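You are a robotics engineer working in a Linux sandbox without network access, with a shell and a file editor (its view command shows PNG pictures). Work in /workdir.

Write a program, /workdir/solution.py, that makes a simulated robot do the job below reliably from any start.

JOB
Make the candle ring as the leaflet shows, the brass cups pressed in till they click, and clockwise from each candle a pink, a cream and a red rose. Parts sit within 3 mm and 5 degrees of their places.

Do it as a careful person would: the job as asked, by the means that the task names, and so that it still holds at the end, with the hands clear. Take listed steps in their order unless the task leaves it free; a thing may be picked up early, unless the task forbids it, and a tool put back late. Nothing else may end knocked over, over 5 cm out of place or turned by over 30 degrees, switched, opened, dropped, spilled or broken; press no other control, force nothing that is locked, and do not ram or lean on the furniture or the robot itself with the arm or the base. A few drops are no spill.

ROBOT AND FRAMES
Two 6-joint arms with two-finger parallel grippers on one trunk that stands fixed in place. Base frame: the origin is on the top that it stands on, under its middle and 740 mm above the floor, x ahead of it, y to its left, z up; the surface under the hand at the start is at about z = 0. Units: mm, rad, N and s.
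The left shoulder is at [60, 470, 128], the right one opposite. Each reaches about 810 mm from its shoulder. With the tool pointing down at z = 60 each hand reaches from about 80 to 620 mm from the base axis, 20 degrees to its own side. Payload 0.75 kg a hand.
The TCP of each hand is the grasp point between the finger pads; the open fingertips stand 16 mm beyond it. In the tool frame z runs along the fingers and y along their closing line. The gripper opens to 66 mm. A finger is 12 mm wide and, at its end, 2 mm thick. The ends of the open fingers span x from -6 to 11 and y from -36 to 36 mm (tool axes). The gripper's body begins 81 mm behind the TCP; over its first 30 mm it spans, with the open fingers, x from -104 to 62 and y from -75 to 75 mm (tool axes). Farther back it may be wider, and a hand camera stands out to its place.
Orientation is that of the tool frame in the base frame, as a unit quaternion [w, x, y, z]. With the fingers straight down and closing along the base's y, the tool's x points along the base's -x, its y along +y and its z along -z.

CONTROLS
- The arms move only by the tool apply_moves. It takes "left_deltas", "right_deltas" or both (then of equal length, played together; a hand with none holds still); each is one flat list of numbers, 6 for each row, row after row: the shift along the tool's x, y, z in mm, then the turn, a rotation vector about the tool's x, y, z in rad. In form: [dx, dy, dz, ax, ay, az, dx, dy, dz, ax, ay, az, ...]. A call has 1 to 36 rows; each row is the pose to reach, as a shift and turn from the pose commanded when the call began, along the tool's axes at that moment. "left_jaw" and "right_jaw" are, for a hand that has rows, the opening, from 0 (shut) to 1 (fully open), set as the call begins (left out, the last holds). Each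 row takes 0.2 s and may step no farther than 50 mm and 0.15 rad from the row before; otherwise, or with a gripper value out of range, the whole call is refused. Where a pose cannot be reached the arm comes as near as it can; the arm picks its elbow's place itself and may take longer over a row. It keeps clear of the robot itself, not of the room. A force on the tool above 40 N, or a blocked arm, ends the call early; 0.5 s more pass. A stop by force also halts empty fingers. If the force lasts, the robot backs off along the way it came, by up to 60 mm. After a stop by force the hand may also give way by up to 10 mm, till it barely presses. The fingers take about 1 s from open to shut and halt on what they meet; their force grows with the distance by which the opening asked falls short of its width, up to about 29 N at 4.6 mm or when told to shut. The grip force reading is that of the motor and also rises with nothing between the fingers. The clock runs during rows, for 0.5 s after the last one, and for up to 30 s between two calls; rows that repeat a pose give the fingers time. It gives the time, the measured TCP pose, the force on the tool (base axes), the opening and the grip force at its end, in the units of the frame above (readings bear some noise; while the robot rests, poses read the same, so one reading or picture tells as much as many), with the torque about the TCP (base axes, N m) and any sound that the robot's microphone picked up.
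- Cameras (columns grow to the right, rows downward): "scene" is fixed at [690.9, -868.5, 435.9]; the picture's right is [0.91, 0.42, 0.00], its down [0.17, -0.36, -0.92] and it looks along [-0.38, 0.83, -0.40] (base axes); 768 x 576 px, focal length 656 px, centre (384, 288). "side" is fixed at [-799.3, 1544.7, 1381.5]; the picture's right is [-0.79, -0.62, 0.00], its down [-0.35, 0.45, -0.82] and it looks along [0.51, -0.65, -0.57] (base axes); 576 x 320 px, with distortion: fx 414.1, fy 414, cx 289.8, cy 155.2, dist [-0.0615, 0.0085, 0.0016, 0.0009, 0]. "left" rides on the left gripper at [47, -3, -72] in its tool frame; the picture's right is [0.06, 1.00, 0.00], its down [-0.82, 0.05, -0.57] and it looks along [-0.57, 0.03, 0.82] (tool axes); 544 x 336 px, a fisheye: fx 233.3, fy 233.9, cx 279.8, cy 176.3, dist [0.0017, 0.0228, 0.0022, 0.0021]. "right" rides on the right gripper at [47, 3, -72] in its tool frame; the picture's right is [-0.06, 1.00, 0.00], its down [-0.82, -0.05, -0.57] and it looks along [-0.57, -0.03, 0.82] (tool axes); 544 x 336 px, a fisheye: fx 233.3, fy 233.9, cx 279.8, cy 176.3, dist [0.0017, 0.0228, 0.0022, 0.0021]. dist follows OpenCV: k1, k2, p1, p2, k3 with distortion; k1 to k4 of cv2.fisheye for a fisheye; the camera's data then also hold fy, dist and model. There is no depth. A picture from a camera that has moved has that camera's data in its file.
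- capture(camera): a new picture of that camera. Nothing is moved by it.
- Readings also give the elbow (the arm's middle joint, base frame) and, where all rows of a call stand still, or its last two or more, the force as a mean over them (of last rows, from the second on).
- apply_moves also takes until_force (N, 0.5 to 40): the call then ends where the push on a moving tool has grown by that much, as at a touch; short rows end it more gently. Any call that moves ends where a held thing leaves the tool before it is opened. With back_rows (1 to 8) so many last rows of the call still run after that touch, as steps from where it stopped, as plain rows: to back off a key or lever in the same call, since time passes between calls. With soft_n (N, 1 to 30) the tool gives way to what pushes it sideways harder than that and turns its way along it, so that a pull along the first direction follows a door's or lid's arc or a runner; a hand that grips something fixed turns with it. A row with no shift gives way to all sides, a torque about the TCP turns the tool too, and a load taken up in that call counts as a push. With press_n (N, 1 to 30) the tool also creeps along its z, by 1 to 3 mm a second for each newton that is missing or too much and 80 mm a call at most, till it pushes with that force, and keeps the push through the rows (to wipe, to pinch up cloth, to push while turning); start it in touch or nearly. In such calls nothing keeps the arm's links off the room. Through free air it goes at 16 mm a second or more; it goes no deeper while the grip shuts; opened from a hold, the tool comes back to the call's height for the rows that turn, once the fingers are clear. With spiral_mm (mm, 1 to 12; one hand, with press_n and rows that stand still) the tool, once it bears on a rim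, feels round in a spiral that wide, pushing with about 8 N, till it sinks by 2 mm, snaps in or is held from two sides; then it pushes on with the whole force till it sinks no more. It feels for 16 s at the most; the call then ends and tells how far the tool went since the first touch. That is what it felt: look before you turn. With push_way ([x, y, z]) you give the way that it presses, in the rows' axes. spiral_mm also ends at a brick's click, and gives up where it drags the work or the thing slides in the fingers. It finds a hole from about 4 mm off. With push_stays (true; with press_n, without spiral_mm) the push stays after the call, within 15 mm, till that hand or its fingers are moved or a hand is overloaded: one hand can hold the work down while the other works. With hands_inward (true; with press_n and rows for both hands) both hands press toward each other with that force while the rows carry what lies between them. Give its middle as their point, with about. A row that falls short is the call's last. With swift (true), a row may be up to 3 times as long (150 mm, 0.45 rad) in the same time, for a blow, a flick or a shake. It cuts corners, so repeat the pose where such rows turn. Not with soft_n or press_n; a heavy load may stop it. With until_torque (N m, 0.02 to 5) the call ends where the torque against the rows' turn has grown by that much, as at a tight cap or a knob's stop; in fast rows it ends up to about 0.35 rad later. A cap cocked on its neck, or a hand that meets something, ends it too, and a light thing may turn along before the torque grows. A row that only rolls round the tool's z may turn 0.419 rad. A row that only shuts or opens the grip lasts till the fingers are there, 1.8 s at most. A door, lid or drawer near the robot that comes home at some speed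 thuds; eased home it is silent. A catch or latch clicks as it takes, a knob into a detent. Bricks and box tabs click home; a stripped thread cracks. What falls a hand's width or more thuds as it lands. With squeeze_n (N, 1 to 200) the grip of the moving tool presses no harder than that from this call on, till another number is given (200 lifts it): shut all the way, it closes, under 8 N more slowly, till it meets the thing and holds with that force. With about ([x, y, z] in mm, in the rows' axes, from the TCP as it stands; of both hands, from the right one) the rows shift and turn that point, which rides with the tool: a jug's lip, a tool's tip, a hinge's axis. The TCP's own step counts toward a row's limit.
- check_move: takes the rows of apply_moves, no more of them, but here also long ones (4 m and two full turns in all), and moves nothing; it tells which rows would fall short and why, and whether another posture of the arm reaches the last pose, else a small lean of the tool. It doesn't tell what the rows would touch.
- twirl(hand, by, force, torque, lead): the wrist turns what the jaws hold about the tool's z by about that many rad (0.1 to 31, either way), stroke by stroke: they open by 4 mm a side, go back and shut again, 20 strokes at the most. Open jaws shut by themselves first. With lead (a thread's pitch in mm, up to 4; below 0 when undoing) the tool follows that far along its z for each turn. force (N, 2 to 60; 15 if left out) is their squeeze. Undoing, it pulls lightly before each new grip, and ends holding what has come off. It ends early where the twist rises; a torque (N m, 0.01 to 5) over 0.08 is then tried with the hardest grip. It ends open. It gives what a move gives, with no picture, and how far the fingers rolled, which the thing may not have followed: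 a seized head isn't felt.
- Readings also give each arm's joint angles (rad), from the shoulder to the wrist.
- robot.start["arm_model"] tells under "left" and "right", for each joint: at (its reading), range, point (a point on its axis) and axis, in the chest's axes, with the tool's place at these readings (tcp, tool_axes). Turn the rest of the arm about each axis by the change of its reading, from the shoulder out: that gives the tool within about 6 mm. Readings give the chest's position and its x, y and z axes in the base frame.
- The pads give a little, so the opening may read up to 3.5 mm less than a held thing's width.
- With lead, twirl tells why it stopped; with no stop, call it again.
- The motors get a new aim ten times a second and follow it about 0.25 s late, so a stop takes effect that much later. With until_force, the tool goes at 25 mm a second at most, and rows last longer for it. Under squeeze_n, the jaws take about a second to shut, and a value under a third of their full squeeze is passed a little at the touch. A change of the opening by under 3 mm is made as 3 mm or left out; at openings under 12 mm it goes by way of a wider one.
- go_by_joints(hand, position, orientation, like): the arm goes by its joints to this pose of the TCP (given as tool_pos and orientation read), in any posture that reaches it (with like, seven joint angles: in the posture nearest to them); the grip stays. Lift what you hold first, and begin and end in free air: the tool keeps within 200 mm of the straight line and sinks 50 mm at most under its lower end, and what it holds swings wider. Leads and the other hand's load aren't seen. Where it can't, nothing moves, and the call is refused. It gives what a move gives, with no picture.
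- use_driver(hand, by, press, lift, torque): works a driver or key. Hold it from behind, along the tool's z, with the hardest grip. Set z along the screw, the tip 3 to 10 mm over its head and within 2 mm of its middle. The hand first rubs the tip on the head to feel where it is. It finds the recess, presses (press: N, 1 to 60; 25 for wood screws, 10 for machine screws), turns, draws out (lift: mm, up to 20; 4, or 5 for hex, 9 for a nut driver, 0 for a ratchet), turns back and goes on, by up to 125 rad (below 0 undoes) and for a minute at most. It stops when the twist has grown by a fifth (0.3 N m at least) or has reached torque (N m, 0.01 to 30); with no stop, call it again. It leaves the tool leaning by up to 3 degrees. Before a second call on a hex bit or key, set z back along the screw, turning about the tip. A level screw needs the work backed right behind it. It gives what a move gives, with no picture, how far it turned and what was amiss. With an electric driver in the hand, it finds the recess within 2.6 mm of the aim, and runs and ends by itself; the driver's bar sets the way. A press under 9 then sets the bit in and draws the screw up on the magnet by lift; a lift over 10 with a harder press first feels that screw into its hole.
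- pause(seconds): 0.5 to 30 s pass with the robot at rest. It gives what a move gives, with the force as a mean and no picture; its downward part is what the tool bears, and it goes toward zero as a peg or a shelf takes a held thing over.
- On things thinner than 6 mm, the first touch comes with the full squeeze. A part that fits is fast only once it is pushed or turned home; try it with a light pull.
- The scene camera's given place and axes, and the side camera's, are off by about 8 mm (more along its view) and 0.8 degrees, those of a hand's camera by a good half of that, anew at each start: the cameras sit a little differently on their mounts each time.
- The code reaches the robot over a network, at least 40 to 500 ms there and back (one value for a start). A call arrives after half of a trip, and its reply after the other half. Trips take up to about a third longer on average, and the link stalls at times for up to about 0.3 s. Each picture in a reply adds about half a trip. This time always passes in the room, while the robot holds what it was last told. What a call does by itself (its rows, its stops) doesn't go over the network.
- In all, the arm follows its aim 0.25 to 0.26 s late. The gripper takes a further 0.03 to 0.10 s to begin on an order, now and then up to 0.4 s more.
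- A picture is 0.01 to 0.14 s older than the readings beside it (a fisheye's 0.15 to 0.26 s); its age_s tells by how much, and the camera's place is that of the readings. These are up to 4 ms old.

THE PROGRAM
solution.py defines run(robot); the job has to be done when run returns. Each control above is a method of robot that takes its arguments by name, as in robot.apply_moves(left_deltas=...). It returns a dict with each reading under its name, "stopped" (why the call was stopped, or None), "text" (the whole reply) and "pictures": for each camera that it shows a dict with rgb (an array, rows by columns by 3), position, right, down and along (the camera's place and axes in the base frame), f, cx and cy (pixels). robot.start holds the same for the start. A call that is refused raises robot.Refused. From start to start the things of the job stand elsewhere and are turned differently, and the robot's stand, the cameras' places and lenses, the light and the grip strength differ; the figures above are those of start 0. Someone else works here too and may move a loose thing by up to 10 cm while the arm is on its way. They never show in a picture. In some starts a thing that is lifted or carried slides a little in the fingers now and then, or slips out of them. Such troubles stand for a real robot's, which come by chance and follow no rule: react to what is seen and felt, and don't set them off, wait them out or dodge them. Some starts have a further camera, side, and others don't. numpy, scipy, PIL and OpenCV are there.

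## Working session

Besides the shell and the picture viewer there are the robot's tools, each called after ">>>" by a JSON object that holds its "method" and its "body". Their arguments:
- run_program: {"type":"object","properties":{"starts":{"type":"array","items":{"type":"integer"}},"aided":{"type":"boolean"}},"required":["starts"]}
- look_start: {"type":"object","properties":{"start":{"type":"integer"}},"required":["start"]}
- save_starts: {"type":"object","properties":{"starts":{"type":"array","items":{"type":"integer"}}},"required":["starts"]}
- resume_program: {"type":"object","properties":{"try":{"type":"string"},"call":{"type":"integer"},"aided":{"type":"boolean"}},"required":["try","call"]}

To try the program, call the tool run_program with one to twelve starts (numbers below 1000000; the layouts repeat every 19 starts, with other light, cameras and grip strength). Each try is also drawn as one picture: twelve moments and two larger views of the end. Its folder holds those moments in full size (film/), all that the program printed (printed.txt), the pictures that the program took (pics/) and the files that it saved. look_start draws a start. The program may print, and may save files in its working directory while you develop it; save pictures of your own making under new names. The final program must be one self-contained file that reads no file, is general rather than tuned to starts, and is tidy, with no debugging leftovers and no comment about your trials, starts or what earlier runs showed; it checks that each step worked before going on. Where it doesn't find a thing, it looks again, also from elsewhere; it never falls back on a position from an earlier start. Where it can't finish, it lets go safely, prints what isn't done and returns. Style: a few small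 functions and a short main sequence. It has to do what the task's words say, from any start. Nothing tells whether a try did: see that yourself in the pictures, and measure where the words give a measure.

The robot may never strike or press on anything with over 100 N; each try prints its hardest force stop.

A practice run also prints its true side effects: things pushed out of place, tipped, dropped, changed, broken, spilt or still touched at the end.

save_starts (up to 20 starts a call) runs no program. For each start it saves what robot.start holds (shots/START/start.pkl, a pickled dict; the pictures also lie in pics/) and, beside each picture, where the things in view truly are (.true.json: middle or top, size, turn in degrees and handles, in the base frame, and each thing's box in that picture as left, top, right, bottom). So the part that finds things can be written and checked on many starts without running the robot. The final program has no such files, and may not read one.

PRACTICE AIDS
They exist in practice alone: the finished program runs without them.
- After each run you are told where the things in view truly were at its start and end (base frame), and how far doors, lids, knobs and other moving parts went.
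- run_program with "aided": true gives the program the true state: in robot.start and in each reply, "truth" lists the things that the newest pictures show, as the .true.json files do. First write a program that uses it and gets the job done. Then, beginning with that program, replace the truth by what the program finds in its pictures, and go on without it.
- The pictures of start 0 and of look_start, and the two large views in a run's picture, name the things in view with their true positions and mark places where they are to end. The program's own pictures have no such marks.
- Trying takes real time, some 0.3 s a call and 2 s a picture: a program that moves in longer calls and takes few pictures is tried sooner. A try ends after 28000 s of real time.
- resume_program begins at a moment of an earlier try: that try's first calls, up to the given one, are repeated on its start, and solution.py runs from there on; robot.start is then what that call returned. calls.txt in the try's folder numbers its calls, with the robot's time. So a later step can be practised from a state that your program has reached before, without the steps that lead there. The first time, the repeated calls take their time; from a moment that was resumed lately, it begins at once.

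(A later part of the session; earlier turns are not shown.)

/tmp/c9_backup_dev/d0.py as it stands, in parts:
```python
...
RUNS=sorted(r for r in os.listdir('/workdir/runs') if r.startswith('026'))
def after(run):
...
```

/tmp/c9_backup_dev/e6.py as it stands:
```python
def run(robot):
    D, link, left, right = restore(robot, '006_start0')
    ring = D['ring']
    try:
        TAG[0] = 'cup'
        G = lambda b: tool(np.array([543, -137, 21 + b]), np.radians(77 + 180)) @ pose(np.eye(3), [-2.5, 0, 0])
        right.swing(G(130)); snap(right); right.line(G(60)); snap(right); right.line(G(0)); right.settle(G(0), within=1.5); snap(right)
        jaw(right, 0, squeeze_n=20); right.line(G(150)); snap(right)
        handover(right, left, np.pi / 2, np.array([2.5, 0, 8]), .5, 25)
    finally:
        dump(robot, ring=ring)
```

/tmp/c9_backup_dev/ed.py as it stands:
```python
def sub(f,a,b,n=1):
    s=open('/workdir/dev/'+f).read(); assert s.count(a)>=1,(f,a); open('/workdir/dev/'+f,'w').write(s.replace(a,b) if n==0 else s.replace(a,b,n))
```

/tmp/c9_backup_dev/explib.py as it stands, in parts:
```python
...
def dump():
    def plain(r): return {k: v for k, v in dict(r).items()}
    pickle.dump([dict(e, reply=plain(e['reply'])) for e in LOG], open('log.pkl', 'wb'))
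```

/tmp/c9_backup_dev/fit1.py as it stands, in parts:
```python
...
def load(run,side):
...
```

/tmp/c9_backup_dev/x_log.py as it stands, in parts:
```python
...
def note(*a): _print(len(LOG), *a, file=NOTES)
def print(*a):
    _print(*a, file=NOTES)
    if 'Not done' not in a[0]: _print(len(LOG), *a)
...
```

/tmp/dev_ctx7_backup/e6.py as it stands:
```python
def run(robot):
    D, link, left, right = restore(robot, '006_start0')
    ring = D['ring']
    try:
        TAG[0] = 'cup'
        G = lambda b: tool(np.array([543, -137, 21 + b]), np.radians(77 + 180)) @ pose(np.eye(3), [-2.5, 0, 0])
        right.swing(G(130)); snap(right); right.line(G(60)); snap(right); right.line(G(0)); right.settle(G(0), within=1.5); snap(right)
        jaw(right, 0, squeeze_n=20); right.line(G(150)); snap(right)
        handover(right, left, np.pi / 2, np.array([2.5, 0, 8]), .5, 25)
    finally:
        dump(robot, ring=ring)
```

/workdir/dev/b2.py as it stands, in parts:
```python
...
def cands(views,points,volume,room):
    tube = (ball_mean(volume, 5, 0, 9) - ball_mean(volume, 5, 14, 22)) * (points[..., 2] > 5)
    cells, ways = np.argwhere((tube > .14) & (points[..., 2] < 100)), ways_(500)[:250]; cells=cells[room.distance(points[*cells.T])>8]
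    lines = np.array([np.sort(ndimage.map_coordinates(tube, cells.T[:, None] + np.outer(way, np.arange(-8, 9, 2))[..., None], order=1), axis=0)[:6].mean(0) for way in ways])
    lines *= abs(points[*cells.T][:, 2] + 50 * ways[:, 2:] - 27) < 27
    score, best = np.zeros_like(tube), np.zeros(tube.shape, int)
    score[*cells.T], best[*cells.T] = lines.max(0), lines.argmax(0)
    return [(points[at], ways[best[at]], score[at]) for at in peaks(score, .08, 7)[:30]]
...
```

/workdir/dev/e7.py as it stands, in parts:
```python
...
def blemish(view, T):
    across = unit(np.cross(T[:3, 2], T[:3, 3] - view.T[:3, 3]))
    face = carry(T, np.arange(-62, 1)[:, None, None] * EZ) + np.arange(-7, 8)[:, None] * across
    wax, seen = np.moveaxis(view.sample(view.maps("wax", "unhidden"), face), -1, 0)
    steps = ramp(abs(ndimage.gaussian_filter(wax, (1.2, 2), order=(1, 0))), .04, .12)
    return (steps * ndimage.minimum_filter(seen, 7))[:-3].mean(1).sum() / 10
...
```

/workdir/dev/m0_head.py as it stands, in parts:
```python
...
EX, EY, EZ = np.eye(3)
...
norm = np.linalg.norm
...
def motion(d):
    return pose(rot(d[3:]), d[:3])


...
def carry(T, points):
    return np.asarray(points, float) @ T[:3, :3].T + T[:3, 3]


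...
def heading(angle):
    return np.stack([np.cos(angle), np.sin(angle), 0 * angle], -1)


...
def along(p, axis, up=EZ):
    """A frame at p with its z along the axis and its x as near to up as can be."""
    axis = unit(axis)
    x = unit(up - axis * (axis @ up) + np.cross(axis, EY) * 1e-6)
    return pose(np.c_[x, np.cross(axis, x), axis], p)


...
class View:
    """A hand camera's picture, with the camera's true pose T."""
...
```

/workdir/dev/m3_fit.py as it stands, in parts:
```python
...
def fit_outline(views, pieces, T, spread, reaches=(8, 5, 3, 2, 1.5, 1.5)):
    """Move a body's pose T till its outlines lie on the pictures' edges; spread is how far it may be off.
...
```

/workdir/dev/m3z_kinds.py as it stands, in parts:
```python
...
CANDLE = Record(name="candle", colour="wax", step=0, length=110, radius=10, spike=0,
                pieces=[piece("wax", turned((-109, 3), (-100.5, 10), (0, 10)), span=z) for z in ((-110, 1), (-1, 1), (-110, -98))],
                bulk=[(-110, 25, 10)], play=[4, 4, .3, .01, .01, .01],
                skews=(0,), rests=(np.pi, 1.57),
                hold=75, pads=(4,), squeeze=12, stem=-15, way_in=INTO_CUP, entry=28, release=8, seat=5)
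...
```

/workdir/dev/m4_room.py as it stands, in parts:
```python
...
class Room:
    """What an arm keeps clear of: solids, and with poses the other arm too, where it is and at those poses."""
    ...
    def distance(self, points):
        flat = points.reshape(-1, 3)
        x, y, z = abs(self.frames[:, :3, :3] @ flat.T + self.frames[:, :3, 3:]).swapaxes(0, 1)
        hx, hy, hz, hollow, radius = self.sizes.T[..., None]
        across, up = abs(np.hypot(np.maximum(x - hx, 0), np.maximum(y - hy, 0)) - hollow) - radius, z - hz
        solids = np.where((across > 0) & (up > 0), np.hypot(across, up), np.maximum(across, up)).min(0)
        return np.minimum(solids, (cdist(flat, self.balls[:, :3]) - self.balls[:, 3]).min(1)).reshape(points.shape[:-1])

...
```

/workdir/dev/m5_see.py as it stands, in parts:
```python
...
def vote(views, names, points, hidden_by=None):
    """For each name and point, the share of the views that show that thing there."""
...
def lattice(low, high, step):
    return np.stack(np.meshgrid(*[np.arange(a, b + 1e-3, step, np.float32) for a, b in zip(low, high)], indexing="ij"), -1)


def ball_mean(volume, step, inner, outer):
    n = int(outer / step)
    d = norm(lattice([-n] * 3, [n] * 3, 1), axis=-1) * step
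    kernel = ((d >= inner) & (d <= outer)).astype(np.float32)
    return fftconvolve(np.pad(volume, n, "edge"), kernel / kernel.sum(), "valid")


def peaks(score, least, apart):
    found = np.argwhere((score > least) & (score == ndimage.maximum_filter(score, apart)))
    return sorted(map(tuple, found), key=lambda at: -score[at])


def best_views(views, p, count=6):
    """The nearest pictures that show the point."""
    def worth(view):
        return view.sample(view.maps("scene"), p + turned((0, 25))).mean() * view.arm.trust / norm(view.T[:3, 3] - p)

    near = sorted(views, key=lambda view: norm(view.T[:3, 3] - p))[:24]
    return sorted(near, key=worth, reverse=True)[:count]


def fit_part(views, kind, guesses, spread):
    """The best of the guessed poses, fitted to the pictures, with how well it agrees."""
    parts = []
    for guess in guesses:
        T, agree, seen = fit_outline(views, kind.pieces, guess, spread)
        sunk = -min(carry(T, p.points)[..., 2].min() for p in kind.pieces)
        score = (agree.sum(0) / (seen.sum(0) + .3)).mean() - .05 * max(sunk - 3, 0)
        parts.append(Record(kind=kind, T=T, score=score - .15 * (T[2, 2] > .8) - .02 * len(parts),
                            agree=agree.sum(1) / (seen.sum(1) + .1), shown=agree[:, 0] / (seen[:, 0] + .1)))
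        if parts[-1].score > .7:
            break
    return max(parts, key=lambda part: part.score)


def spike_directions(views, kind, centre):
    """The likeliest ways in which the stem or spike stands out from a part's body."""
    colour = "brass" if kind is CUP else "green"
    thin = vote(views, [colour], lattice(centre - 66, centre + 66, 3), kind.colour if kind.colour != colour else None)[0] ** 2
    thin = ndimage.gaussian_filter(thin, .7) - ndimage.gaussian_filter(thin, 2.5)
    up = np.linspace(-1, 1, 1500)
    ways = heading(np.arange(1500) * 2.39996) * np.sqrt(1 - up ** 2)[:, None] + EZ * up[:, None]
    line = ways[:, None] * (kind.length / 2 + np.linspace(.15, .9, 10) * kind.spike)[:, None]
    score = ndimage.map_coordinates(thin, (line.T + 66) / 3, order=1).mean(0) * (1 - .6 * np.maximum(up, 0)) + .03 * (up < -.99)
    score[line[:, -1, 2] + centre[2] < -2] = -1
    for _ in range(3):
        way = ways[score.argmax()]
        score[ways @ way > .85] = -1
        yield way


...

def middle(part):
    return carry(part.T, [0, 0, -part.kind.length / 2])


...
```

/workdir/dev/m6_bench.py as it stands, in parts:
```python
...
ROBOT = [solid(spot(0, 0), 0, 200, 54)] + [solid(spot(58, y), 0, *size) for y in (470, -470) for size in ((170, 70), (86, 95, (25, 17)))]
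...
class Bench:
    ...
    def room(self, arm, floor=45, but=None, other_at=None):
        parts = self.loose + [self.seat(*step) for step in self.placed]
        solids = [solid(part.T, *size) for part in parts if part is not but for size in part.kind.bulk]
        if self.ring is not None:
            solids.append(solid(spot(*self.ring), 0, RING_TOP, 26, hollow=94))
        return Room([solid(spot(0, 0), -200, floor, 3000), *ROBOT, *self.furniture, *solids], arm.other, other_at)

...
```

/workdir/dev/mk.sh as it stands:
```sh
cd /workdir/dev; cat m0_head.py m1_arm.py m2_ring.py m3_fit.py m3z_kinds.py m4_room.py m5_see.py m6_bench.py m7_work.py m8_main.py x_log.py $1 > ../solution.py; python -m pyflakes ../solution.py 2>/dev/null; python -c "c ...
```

```bash
cd /workdir/dev; sed -i 's/\* (abs(points\[..., 2\] - 50) < 45)/* (points[..., 2] > 5)/; s/; print(len(cells))//; s/tube > .1)/(tube > .14) \& (points[..., 2] < 100))/; s/if __name__==.__main__.:/if __name__=="__main__" and 1:/' b2.py; python b2.py | grep -o "rank [0-9]*" | tr '\n' ' '; cat > b3.py <<'EOF'
from b2 import *
CA=pickle.load(open('/tmp/cands.pkl','rb')); out=[]
for run,L in list(zip(RUNS,CA))[int(sys.argv[1])::2]:
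    D,views,T=after(run); P=[t for t in T if t['name']=='candle']; print(run); t0=time.time()
    for k,(c,way,sc) in enumerate(L[:16]):
        near=best_views(views,c,8); way=-EZ if way[2]<-.93 else way
        T0,ag,sn=fit_outline(near,CANDLE.pieces[:1],along(c+way*55,way),[6,6,3,.2,.2,.01]); s0=ag.sum()/(sn.sum()+.3)
        mid=carry(T0,[0,0,-55]); way=T0[:3,2]
        f=fit_part(near,CANDLE,[along(mid+way*(d+55*s),way*s) for d in (0,12,-12,24,-24) for s in (1,-1)],[3,3,8,.06,.06,.01])
        _,ag,sn=fit_outline(near,CANDLE.pieces,f.T,[.1]*3+[.001]*3,(1.5,))
        t=min(P,key=lambda t:norm(t['p']-middle(f))); e=norm(t['p']-middle(f))
        tilt=np.degrees(np.arccos(-f.T[2,2])); yaw=np.degrees(np.arctan2(-f.T[1,2],-f.T[0,2]))
        bl=np.median([blemish(v,f.T) for v in near])
        out.append((run,k,e,sc,s0,f.score,*(ag.sum(0)/(sn.sum(0)+.3)),bl))
        if e<45 or f.score>.4: print('  ',k,'%.2f first %.2f score %.2f'%(sc,s0,f.score),ag.sum(0)/(sn.sum(0)+.3),'bl %.2f'%bl,'err %.0f'%e,middle(f).round(),'tilt %.0f/%.0f yaw %.0f'%(tilt,t['tilt'],(yaw-t['yaw'])%360))
pickle.dump(out,open('/tmp/fits%s.pkl'%sys.argv[1],'wb'))
EOF
time (python b3.py 0 > /tmp/o1 & python b3.py 1 > /tmp/o2; wait); cat /tmp/o1 /tmp/o2
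```

```text
rank 4 rank 1 rank 2 rank 18 rank 7 rank 0 rank 2 rank 3 rank 0 rank 0 rank 1 rank 8 rank 4 rank 5 rank 0 rank 10 rank 0 rank 2 rank 0 rank 4 rank 13 rank 3 rank 2 rank 12 rank 13 rank 0 rank 7 rank 13 rank 4 rank 0 026_start19
   1 0.32 first 1.19 score 1.08 [1.19 0.96 1.09] bl 0.27 err 2 [ 292. -119.   19.] tilt 81/81 yaw 231
   2 0.30 first 0.96 score 0.95 [0.96 1.01 0.88] bl 0.81 err 1 [ 461. -144.   11.] tilt 90/90 yaw 270
   3 0.29 first 0.53 score 0.47 [0.56 0.63 0.53] bl 0.00 err 545 [ -29. -559.   43.] tilt 137/81 yaw 279
   4 0.29 first 0.70 score 0.76 [0.94 0.9  0.95] bl 0.37 err 8 [ 342. -109.   83.] tilt 180/0 yaw 311
   5 0.28 first 0.46 score 0.55 [0.49 0.7  0.56] bl 0.03 err 352 [ 636. -442.   78.] tilt 45/90 yaw 50
   6 0.26 first 0.48 score 0.49 [0.49 0.72 0.26] bl 0.01 err 555 [395. 442.  66.] tilt 4/0 yaw 126
   8 0.24 first 0.40 score 0.41 [0.39 0.4  0.46] bl 0.00 err 452 [ 678. -537.   64.] tilt 51/90 yaw 40
   9 0.24 first 0.45 score 0.43 [0.58 0.82 0.24] bl 0.49 err 338 [ 664. -410.   60.] tilt 51/90 yaw 68
   11 0.23 first 0.54 score 0.60 [0.56 0.57 0.69] bl 0.00 err 722 [  8. 539.  92.] tilt 36/81 yaw 58
   13 0.23 first 0.59 score 0.49 [0.64 0.62 0.38] bl 0.86 err 392 [564. 234.   9.] tilt 93/90 yaw 328
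   14 0.22 first 0.40 score 0.44 [0.5  0.66 0.51] bl 0.00 err 355 [  73. -392.   74.] tilt 35/81 yaw 54
026_start22
   0 0.39 first 0.98 score 1.07 [1.   0.79 1.41] bl 0.10 err 1 [  12. -313.   10.] tilt 88/90 yaw 272
   1 0.37 first 0.72 score 0.71 [0.7  0.41 1.08] bl 0.04 err 39 [  36. -322.   40.] tilt 128/90 yaw 233
   2 0.34 first 0.78 score 0.63 [0.78 0.16 0.95] bl 1.69 err 1 [ 379. -257.   62.] tilt 0/0 yaw 44
   3 0.32 first 0.73 score 0.62 [0.73 0.43 0.7 ] bl 0.93 err 3 [ 379. -324.   64.] tilt 2/0 yaw 332
   6 0.30 first 0.38 score 0.46 [0.45 0.77 0.39] bl 1.59 err 235 [ 224. -502.   66.] tilt 2/0 yaw 69
   8 0.29 first 0.48 score 0.57 [0.48 0.83 0.36] bl 0.00 err 670 [-38. 354.  64.] tilt 58/90 yaw 319
   9 0.27 first 0.52 score 0.51 [0.52 0.61 0.42] bl 0.00 err 142 [  92. -390.   99.] tilt 35/90 yaw 320
   11 0.24 first 0.45 score 0.47 [0.48 0.47 0.56] bl 0.00 err 98 [ -49. -354.   74.] tilt 54/90 yaw 18
   14 0.23 first 0.51 score 0.50 [0.56 0.83 0.28] bl 0.00 err 857 [-30. 538. 108.] tilt 25/90 yaw 315
   15 0.22 first 0.46 score 0.48 [0.46 0.6  0.37] bl 0.39 err 282 [ 607. -491.   59.] tilt 37/0 yaw 236
026_start28
   0 0.32 first 0.96 score 0.95 [0.96 0.95 0.95] bl 0.02 err 1 [ 205. -140.   10.] tilt 90/90 yaw 270
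   2 0.31 first 0.58 score 0.43 [0.46 0.38 0.51] bl 0.00 err 479 [ -29. -567.   46.] tilt 137/90 yaw 194
   3 0.31 first 0.42 score 0.50 [0.46 0.55 0.55] bl 0.02 err 449 [ 633. -443.   82.] tilt 138/90 yaw 343
   4 0.30 first 0.73 score 0.93 [0.94 0.95 0.91] bl 0.00 err 1 [275. -77.  92.] tilt 0/0 yaw 133
   5 0.29 first 0.85 score 0.76 [0.86 0.6  0.79] bl 0.01 err 4 [ 265. -189.   12.] tilt 87/90 yaw 91
   6 0.27 first 0.42 score 0.45 [0.38 0.51 0.51] bl 0.01 err 446 [ 646. -416.   82.] tilt 129/90 yaw 357
   11 0.22 first 0.46 score 0.41 [0.48 0.9  0.33] bl 3.04 err 416 [541. 244.  86.] tilt 26/0 yaw 181
   15 0.21 first 0.34 score 0.42 [0.4  0.21 0.74] bl 0.00 err 684 [ -3. 547.  87.] tilt 41/0 yaw 326
026_start31
   0 0.39 first 0.94 score 0.87 [0.93 0.87 0.81] bl 0.00 err 7 [ 232. -186.   10.] tilt 90/90 yaw 91
   3 0.29 first 0.30 score 0.52 [0.45 0.31 0.81] bl 0.14 err 220 [ 213. -436.   84.] tilt 10/19 yaw 39
   4 0.26 first 0.73 score 0.79 [0.97 0.94 0.98] bl 0.40 err 9 [ 305. -121.   82.] tilt 180/0 yaw 127
   5 0.26 first 0.61 score 0.52 [0.65 0.69 0.35] bl 0.74 err 450 [573. 232.  11.] tilt 91/0 yaw 135
   8 0.25 first 0.42 score 0.41 [0.46 0.56 0.25] bl 0.25 err 771 [ 26. 595.  34.] tilt 122/0 yaw 33
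   11 0.24 first 0.88 score 0.81 [0.89 0.67 0.87] bl 0.67 err 2 [ 404. -326.   76.] tilt 19/19 yaw 239
   13 0.24 first 0.74 score 0.78 [0.88 0.64 0.85] bl 0.34 err 2 [ 404. -326.   76.] tilt 19/19 yaw 241
   14 0.24 first 0.32 score 0.49 [0.49 0.57 0.65] bl 1.73 err 214 [ 216. -427.   55.] tilt 9/19 yaw 11
026_start36
   0 0.37 first 0.92 score 0.87 [0.93 0.8  0.88] bl 0.22 err 1 [ 249. -299.   10.] tilt 89/90 yaw 90
   3 0.31 first 0.42 score 0.57 [0.55 0.9  0.5 ] bl 1.29 err 203 [ 202. -487.   68.] tilt 1/0 yaw 358
   5 0.30 first 0.36 score 0.53 [0.55 0.87 0.54] bl 1.23 err 202 [ 203. -488.   68.] tilt 1/0 yaw 297
   6 0.25 first 0.97 score 1.02 [0.97 1.13 0.96] bl 0.37 err 1 [ 378. -388.   86.] tilt 0/0 yaw 169
   7 0.25 first 0.97 score 1.01 [0.97 1.09 0.96] bl 0.12 err 1 [ 378. -388.   86.] tilt 0/0 yaw 162
   8 0.25 first 0.97 score 1.01 [0.97 1.09 0.96] bl 0.12 err 1 [ 378. -388.   86.] tilt 0/0 yaw 157
   9 0.25 first 0.52 score 0.56 [0.55 0.82 0.34] bl 0.01 err 768 [164. 532.  98.] tilt 33/0 yaw 5
   10 0.24 first 0.57 score 0.56 [0.54 0.72 0.45] bl 0.00 err 309 [ -47. -355.   79.] tilt 59/90 yaw 206
   11 0.24 first 0.35 score 0.45 [0.46 0.81 0.45] bl 0.00 err 193 [  83. -379.   68.] tilt 25/90 yaw 122
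   12 0.23 first 0.53 score 0.44 [0.52 0.82 0.24] bl 0.47 err 40 [ 239. -258.   68.] tilt 1/0 yaw 323
   13 0.22 first 0.93 score 0.86 [0.94 0.74 0.89] bl 1.15 err 2 [ 264. -228.   56.] tilt 0/0 yaw 148
   14 0.22 first 0.59 score 0.51 [0.52 0.59 0.53] bl 0.03 err 392 [ -49. -542.   83.] tilt 30/90 yaw 203
   15 0.22 first 0.62 score 0.70 [0.8  0.37 1.08] bl 0.00 err 265 [ 114. -511.   93.] tilt 19/90 yaw 203
026_start20
   0 0.28 first 0.69 score 0.58 [0.75 0.23 0.87] bl 1.84 err 2 [ 430. -328.   62.] tilt 1/0 yaw 327
   2 0.26 first 0.64 score 0.70 [0.71 0.94 0.71] bl 3.11 err 251 [561. 143.  60.] tilt 60/90 yaw 105
   7 0.24 first 0.83 score 0.73 [0.86 0.44 0.96] bl 0.42 err 0 [510. -97.  10.] tilt 88/90 yaw 270
   8 0.23 first 0.60 score 0.50 [0.63 0.6  0.38] bl 0.53 err 261 [562. 158.  25.] tilt 91/90 yaw 327
   9 0.23 first 0.42 score 0.44 [0.44 0.51 0.37] bl 0.01 err 275 [ 667. -471.   77.] tilt 57/0 yaw 238
026_start27
   0 0.32 first 1.00 score 0.96 [1.   0.96 0.94] bl 1.45 err 0 [369. -52.  10.] tilt 89/90 yaw 90
   1 0.31 first 0.82 score 0.86 [1.   0.82 0.87] bl 0.00 err 9 [ 409. -142.   46.] tilt 89/90 yaw 270
   3 0.27 first 0.42 score 0.44 [0.48 0.55 0.3 ] bl 0.00 err 431 [ 371. -608.   81.] tilt 44/45 yaw 299
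   4 0.27 first 0.58 score 0.59 [0.55 0.76 0.47] bl 0.00 err 559 [137. 448. 100.] tilt 33/90 yaw 292
   5 0.26 first 0.34 score 0.43 [0.36 0.66 0.28] bl 0.00 err 424 [ 679. -538.   72.] tilt 48/45 yaw 342
   6 0.25 first 0.39 score 0.56 [0.47 0.53 0.7 ] bl 0.24 err 323 [ 622. -451.   91.] tilt 36/45 yaw 345
   8 0.23 first 0.80 score 0.74 [0.86 0.41 0.95] bl 2.55 err 1 [ 445. -185.   45.] tilt 45/45 yaw 84
   11 0.22 first 0.39 score 0.42 [0.39 0.28 0.62] bl 0.01 err 610 [ -35. -561.   48.] tilt 37/45 yaw 187
   12 0.22 first 0.41 score 0.58 [0.6  0.82 0.54] bl 0.00 err 581 [-21. 376.  52.] tilt 50/90 yaw 325
   13 0.22 first 0.36 score 0.43 [0.39 0.61 0.29] bl 0.00 err 365 [ 664. -474.   85.] tilt 50/45 yaw 330
026_start30
   0 0.32 first 1.03 score 1.02 [1.03 0.81 1.22] bl 0.03 err 8 [ 376. -288.   40.] tilt 90/90 yaw 91
   1 0.32 first 0.47 score 0.54 [0.46 0.76 0.44] bl 0.00 err 212 [ 154. -399.   98.] tilt 31/90 yaw 333
   2 0.29 first 0.90 score 0.89 [0.9  0.87 0.89] bl 1.29 err 4 [ 289. -260.   11.] tilt 89/90 yaw 271
   3 0.28 first 0.43 score 0.47 [0.56 0.73 0.55] bl 0.18 err 343 [ 652. -478.   69.] tilt 37/90 yaw 351
   4 0.27 first 0.47 score 0.57 [0.55 0.65 0.61] bl 0.00 err 318 [ 645. -439.   82.] tilt 135/90 yaw 187
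   5 0.25 first 0.44 score 0.51 [0.43 0.42 0.66] bl 0.21 err 293 [ 611. -442.   97.] tilt 31/90 yaw 3
   7 0.24 first 0.57 score 0.64 [0.62 0.79 0.52] bl 1.25 err 163 [ 155. -348.   52.] tilt 25/90 yaw 306
   8 0.24 first 0.48 score 0.47 [0.63 0.67 0.48] bl 0.01 err 433 [ -27. -557.   39.] tilt 137/90 yaw 218
   10 0.23 first 1.02 score 0.98 [1.02 0.99 0.93] bl 0.26 err 3 [ 260. -227.   11.] tilt 90/90 yaw 271
   11 0.23 first 0.61 score 0.70 [0.67 0.68 0.82] bl 0.05 err 771 [114. 529.  85.] tilt 30/90 yaw 315
   12 0.23 first 0.58 score 0.63 [0.57 0.8  0.5 ] bl 1.28 err 163 [ 158. -349.   58.] tilt 26/90 yaw 303
   14 0.22 first 0.57 score 0.48 [0.6  0.6  0.37] bl 0.63 err 488 [549. 174.  22.] tilt 83/90 yaw 285
   15 0.22 first 0.47 score 0.43 [0.54 0.   0.86] bl 0.00 err 307 [ 121. -509.   78.] tilt 29/90 yaw 40
026_start35
   1 0.32 first 0.63 score 0.73 [0.69 0.82 0.67] bl 0.00 err 210 [  98. -396.  105.] tilt 34/90 yaw 14
   2 0.29 first 0.91 score 0.82 [0.91 0.75 0.79] bl 0.05 err 2 [ 232. -266.   11.] tilt 89/90 yaw 270
   3 0.29 first 0.88 score 0.86 [0.89 0.84 0.87] bl 0.43 err 1 [560. -96.  11.] tilt 90/90 yaw 90
   6 0.26 first 0.42 score 0.42 [0.42 0.43 0.42] bl 0.00 err 767 [135. 537.  96.] tilt 33/0 yaw 88
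   9 0.23 first 0.44 score 0.46 [0.53 0.82 0.4 ] bl 0.00 err 290 [ -32. -374.   62.] tilt 47/90 yaw 101
   10 0.23 first 0.50 score 0.54 [0.5 0.7 0.4] bl 0.23 err 401 [ 611. -491.   62.] tilt 37/90 yaw 298
   11 0.22 first 0.36 score 0.44 [0.39 0.6  0.31] bl 1.50 err 396 [ 595. -482.   94.] tilt 27/90 yaw 286
   12 0.22 first 0.87 score 0.74 [0.87 0.53 0.83] bl 0.96 err 1 [ 296. -212.   56.] tilt 1/0 yaw 221
   13 0.22 first 0.58 score 0.44 [0.57 0.38 0.5 ] bl 0.77 err 384 [ 616. -476.   34.] tilt 131/90 yaw 94
   14 0.22 first 0.78 score 0.67 [0.77 0.71 0.54] bl 0.00 err 809 [-19. 533.  96.] tilt 31/0 yaw 80
026_start37
   0 0.31 first 0.79 score 0.71 [0.92 0.56 0.78] bl 0.10 err 7 [384.   0.  46.] tilt 90/90 yaw 270
   3 0.25 first 0.46 score 0.42 [0.46 0.33 0.46] bl 0.00 err 522 [ 390. -614.   48.] tilt 40/0 yaw 214
   4 0.24 first 0.64 score 0.70 [0.95 0.87 1.03] bl 0.36 err 8 [319.   1.  83.] tilt 180/0 yaw 48
   9 0.23 first 0.33 score 0.41 [0.39 0.34 0.6 ] bl 0.00 err 701 [ -49. -595.   70.] tilt 44/0 yaw 111
   13 0.22 first 0.40 score 0.38 [0.46 0.82 0.33] bl 0.93 err 35 [468. -99.  68.] tilt 43/0 yaw 257
real	4m55.441s
user	9m41.029s
sys	0m0.805s
```

```bash
cd /workdir/dev; python - <<'EOF'
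from ed import sub
sub('m5_see.py','if parts[-1].score > .7:','if parts[-1].score > .7 and kind is not CANDLE:')
sub('m5_see.py','''    up = np.linspace(-1, 1, 1500)
    ways = heading(np.arange(1500) * 2.39996) * np.sqrt(1 - up ** 2)[:, None] + EZ * up[:, None]
''','''    up = (ways := directions(1500))[:, 2]
''')
sub('m5_see.py','''def best_views(''','''def directions(count):
    """Unit vectors spread evenly, from straight down to straight up."""
    up = np.linspace(-1, 1, count)[:, None]
    return heading(np.arange(count) * 2.39996) * np.sqrt(1 - up ** 2) + EZ * up


def best_views(''')
sub('m5_see.py','''def middle(part):''','''def candle_poses(part):
    """The candle's pose and the same shifted along it; unless it stands, also with its ends swapped."""
    poses = [part.T @ motion([0, 0, far, 0, 0, 0]) for far in (0, 11, -11)]
    return [P for T in poses for P in [T, T @ motion([0, 0, -CANDLE.length, 0, np.pi, 0])][:2 if T[2, 2] > -.9 else 1]]


def find_fallen_candles(views, room):
    """Candles anywhere: straight bright ridges that have one end on the table or on something low."""
    points, ways = lattice((0, -560, -10), (640, 560, 150), 5), directions(500)[:250]
    ridge = vote(views, ["ridge"], points)[0]
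    tube = ball_mean(ridge, 5, 0, 9) - ball_mean(ridge, 5, 14, 22)
    cells = np.argwhere((tube > .12) & (abs(points[..., 2] - 55) < 50))
    cells = cells[room.distance(points[tuple(cells.T)]) > 8].T
    lines = np.array([np.sort(ndimage.map_coordinates(tube, cells[:, None] + np.outer(way, np.arange(-8, 9, 2))[..., None], order=1),
                              axis=0)[:6].mean(0) * (abs(5 * cells[2] + 50 * way[2] - 35) < 28) for way in ways])
    score, best = np.zeros(tube.shape), np.zeros(tube.shape, int)
    score[tuple(cells)], best[tuple(cells)] = lines.max(0), lines.argmax(0)
    for at in peaks(score, .1, 7)[:24]:
        near, way = best_views(views, points[at], 8), ways[best[at]]
        part = fit_part(near, CANDLE, [along(points[at] + 55 * way, way)], [6, 6, 3, .2, .2, .01])
        note(" cand", points[at], np.median(part.shown))
        if np.median(part.shown) > .55:
            part = fit_part(near, CANDLE, candle_poses(part), [3, 3, 8, .06, .06, .01])
            yield part


def middle(part):''')
EOF
cat > b4.py <<'EOF'
from d0 import *
import ld,functools; ld.note=lambda *a:None
View.maps=functools.lru_cache(100)(View.maps)
for run in RUNS[int(sys.argv[1])::2]:
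    D,views,T=after(run); P=[t for t in T if t['name']=='candle']; t0=time.time()
    F=list(find_fallen_candles(views,Room(ROBOT+D['end']['furniture'][2:]))); got=set(); print(run,'%.0f s'%(time.time()-t0))
    for f in sorted(F,key=lambda f:-np.median(f.shown)):
        k=min(range(3),key=lambda k:norm(P[k]['p']-middle(f))); t=P[k]; e=norm(t['p']-middle(f))
        if e<20 and k in got: continue
        if e<20: got.add(k)
        print('   ','TRUE ' if e<20 else 'false','%.2f %.2f'%(np.median(f.shown),f.score),'along %.0f'%((middle(f)-t['p'])@f.T[:3,2]) if e<20 else '',middle(f).round(),'tilt %.0f/%.0f'%(np.degrees(np.arccos(-f.T[2,2])),t['tilt']))
    for k in set(range(3))-got: print('    MISSED',P[k]['centre'],P[k]['tilt'])
EOF
time (python b4.py 0 > /tmp/o1 & python b4.py 1 > /tmp/o2; wait); cat /tmp/o1 /tmp/o2
```

```text
026_start19 34 s
    TRUE  1.16 1.08 along -2 [ 292. -119.   19.] tilt 81/81
    TRUE  0.90 0.95 along 0 [ 461. -144.   11.] tilt 90/90
    TRUE  0.90 0.93 along -1 [ 342. -109.   92.] tilt 0/0
    false 0.61 0.51  [554. 126.   9.] tilt 90/90
    false 0.61 0.50  [563. 239.  10.] tilt 94/90
    false 0.56 0.68  [386. 353.  23.] tilt 88/0
026_start22 27 s
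    TRUE  0.91 1.12 along -3 [  12. -310.   11.] tilt 84/90
    TRUE  0.72 0.63 along -1 [ 379. -257.   62.] tilt 0/0
    TRUE  0.68 0.63 along -3 [ 379. -324.   64.] tilt 2/0
    false 0.65 0.74  [  30. -319.   34.] tilt 122/90
026_start28 27 s
    TRUE  0.91 0.93 along -1 [275. -77.  92.] tilt 0/0
    TRUE  0.91 0.96 along -1 [ 205. -140.   10.] tilt 90/90
    TRUE  0.86 0.82 along -0 [ 266. -193.   11.] tilt 90/90
    false 0.62 0.51  [542. 230.  24.] tilt 72/0
026_start31 34 s
    TRUE  0.95 1.01 along -1 [ 305. -121.   92.] tilt 0/0
    TRUE  0.91 0.94 along -1 [ 228. -193.   10.] tilt 89/90
    TRUE  0.82 0.80 along -2 [ 404. -326.   76.] tilt 19/19
    false 0.64 0.56  [569.  98.  10.] tilt 89/0
    false 0.60 0.53  [573. 232.  11.] tilt 91/0
    false 0.55 0.64  [429. 309.  21.] tilt 88/0
026_start36 27 s
    TRUE  0.90 0.86 along -2 [ 264. -228.   57.] tilt 0/0
    TRUE  0.90 0.87 along -0 [ 249. -299.   10.] tilt 89/90
    TRUE  0.89 1.02 along -1 [ 378. -388.   86.] tilt 0/0
    false 0.63 0.59  [500. 103.  22.] tilt 76/0
026_start20 31 s
    TRUE  0.82 0.73 along 0 [510. -97.  10.] tilt 88/90
    TRUE  0.70 0.60 along -1 [ 430. -328.   62.] tilt 1/0
    false 0.69 0.49  [568. 144.  19.] tilt 77/90
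    false 0.65 0.70  [561. 143.  60.] tilt 60/90
    false 0.50 0.45  [557. 257.  58.] tilt 30/90
    MISSED [450.0, -131.0, 55.0] 0
026_start27 38 s
    TRUE  0.94 0.90 along -9 [ 409. -142.   46.] tilt 89/90
    TRUE  0.91 0.96 along -0 [369. -52.  10.] tilt 89/90
    TRUE  0.77 0.75 along -1 [ 445. -185.   45.] tilt 45/45
    false 0.69 0.61  [563.  80.  10.] tilt 91/90
    false 0.62 0.58  [567. 198.  11.] tilt 93/90
    false 0.61 0.40  [ 400. -177.   14.] tilt 100/90
    false 0.60 0.49  [ 386. -176.   13.] tilt 84/90
    false 0.58 0.46  [564. 339.  27.] tilt 113/90
026_start30 27 s
    TRUE  1.00 1.11 along -1 [ 377. -280.   40.] tilt 90/90
    TRUE  0.96 0.98 along 0 [ 260. -227.   11.] tilt 90/90
    TRUE  0.91 0.89 along -0 [ 289. -260.   11.] tilt 89/90
    false 0.61 0.46  [548. 173.  23.] tilt 86/90
026_start35 28 s
    TRUE  0.91 0.89 along 0 [561. -96.  11.] tilt 90/90
    TRUE  0.86 0.82 along -1 [ 232. -266.   11.] tilt 89/90
    TRUE  0.85 0.74 along -1 [ 296. -212.   56.] tilt 1/0
026_start37 27 s
    TRUE  0.94 0.82 along -1 [378.   6.  46.] tilt 90/90
    TRUE  0.67 0.42 along 19 [319.   1.  72.] tilt 0/0
    false 0.60 0.56  [565. 276.  11.] tilt 90/90
    false 0.56 0.48  [116. 235.  50.] tilt 22/0
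    false 0.52 0.52  [576. 285. 105.] tilt 137/90
    MISSED [500.0, -105.0, 61.0] 0
real	2m35.652s
user	5m6.826s
sys	0m0.866s
```

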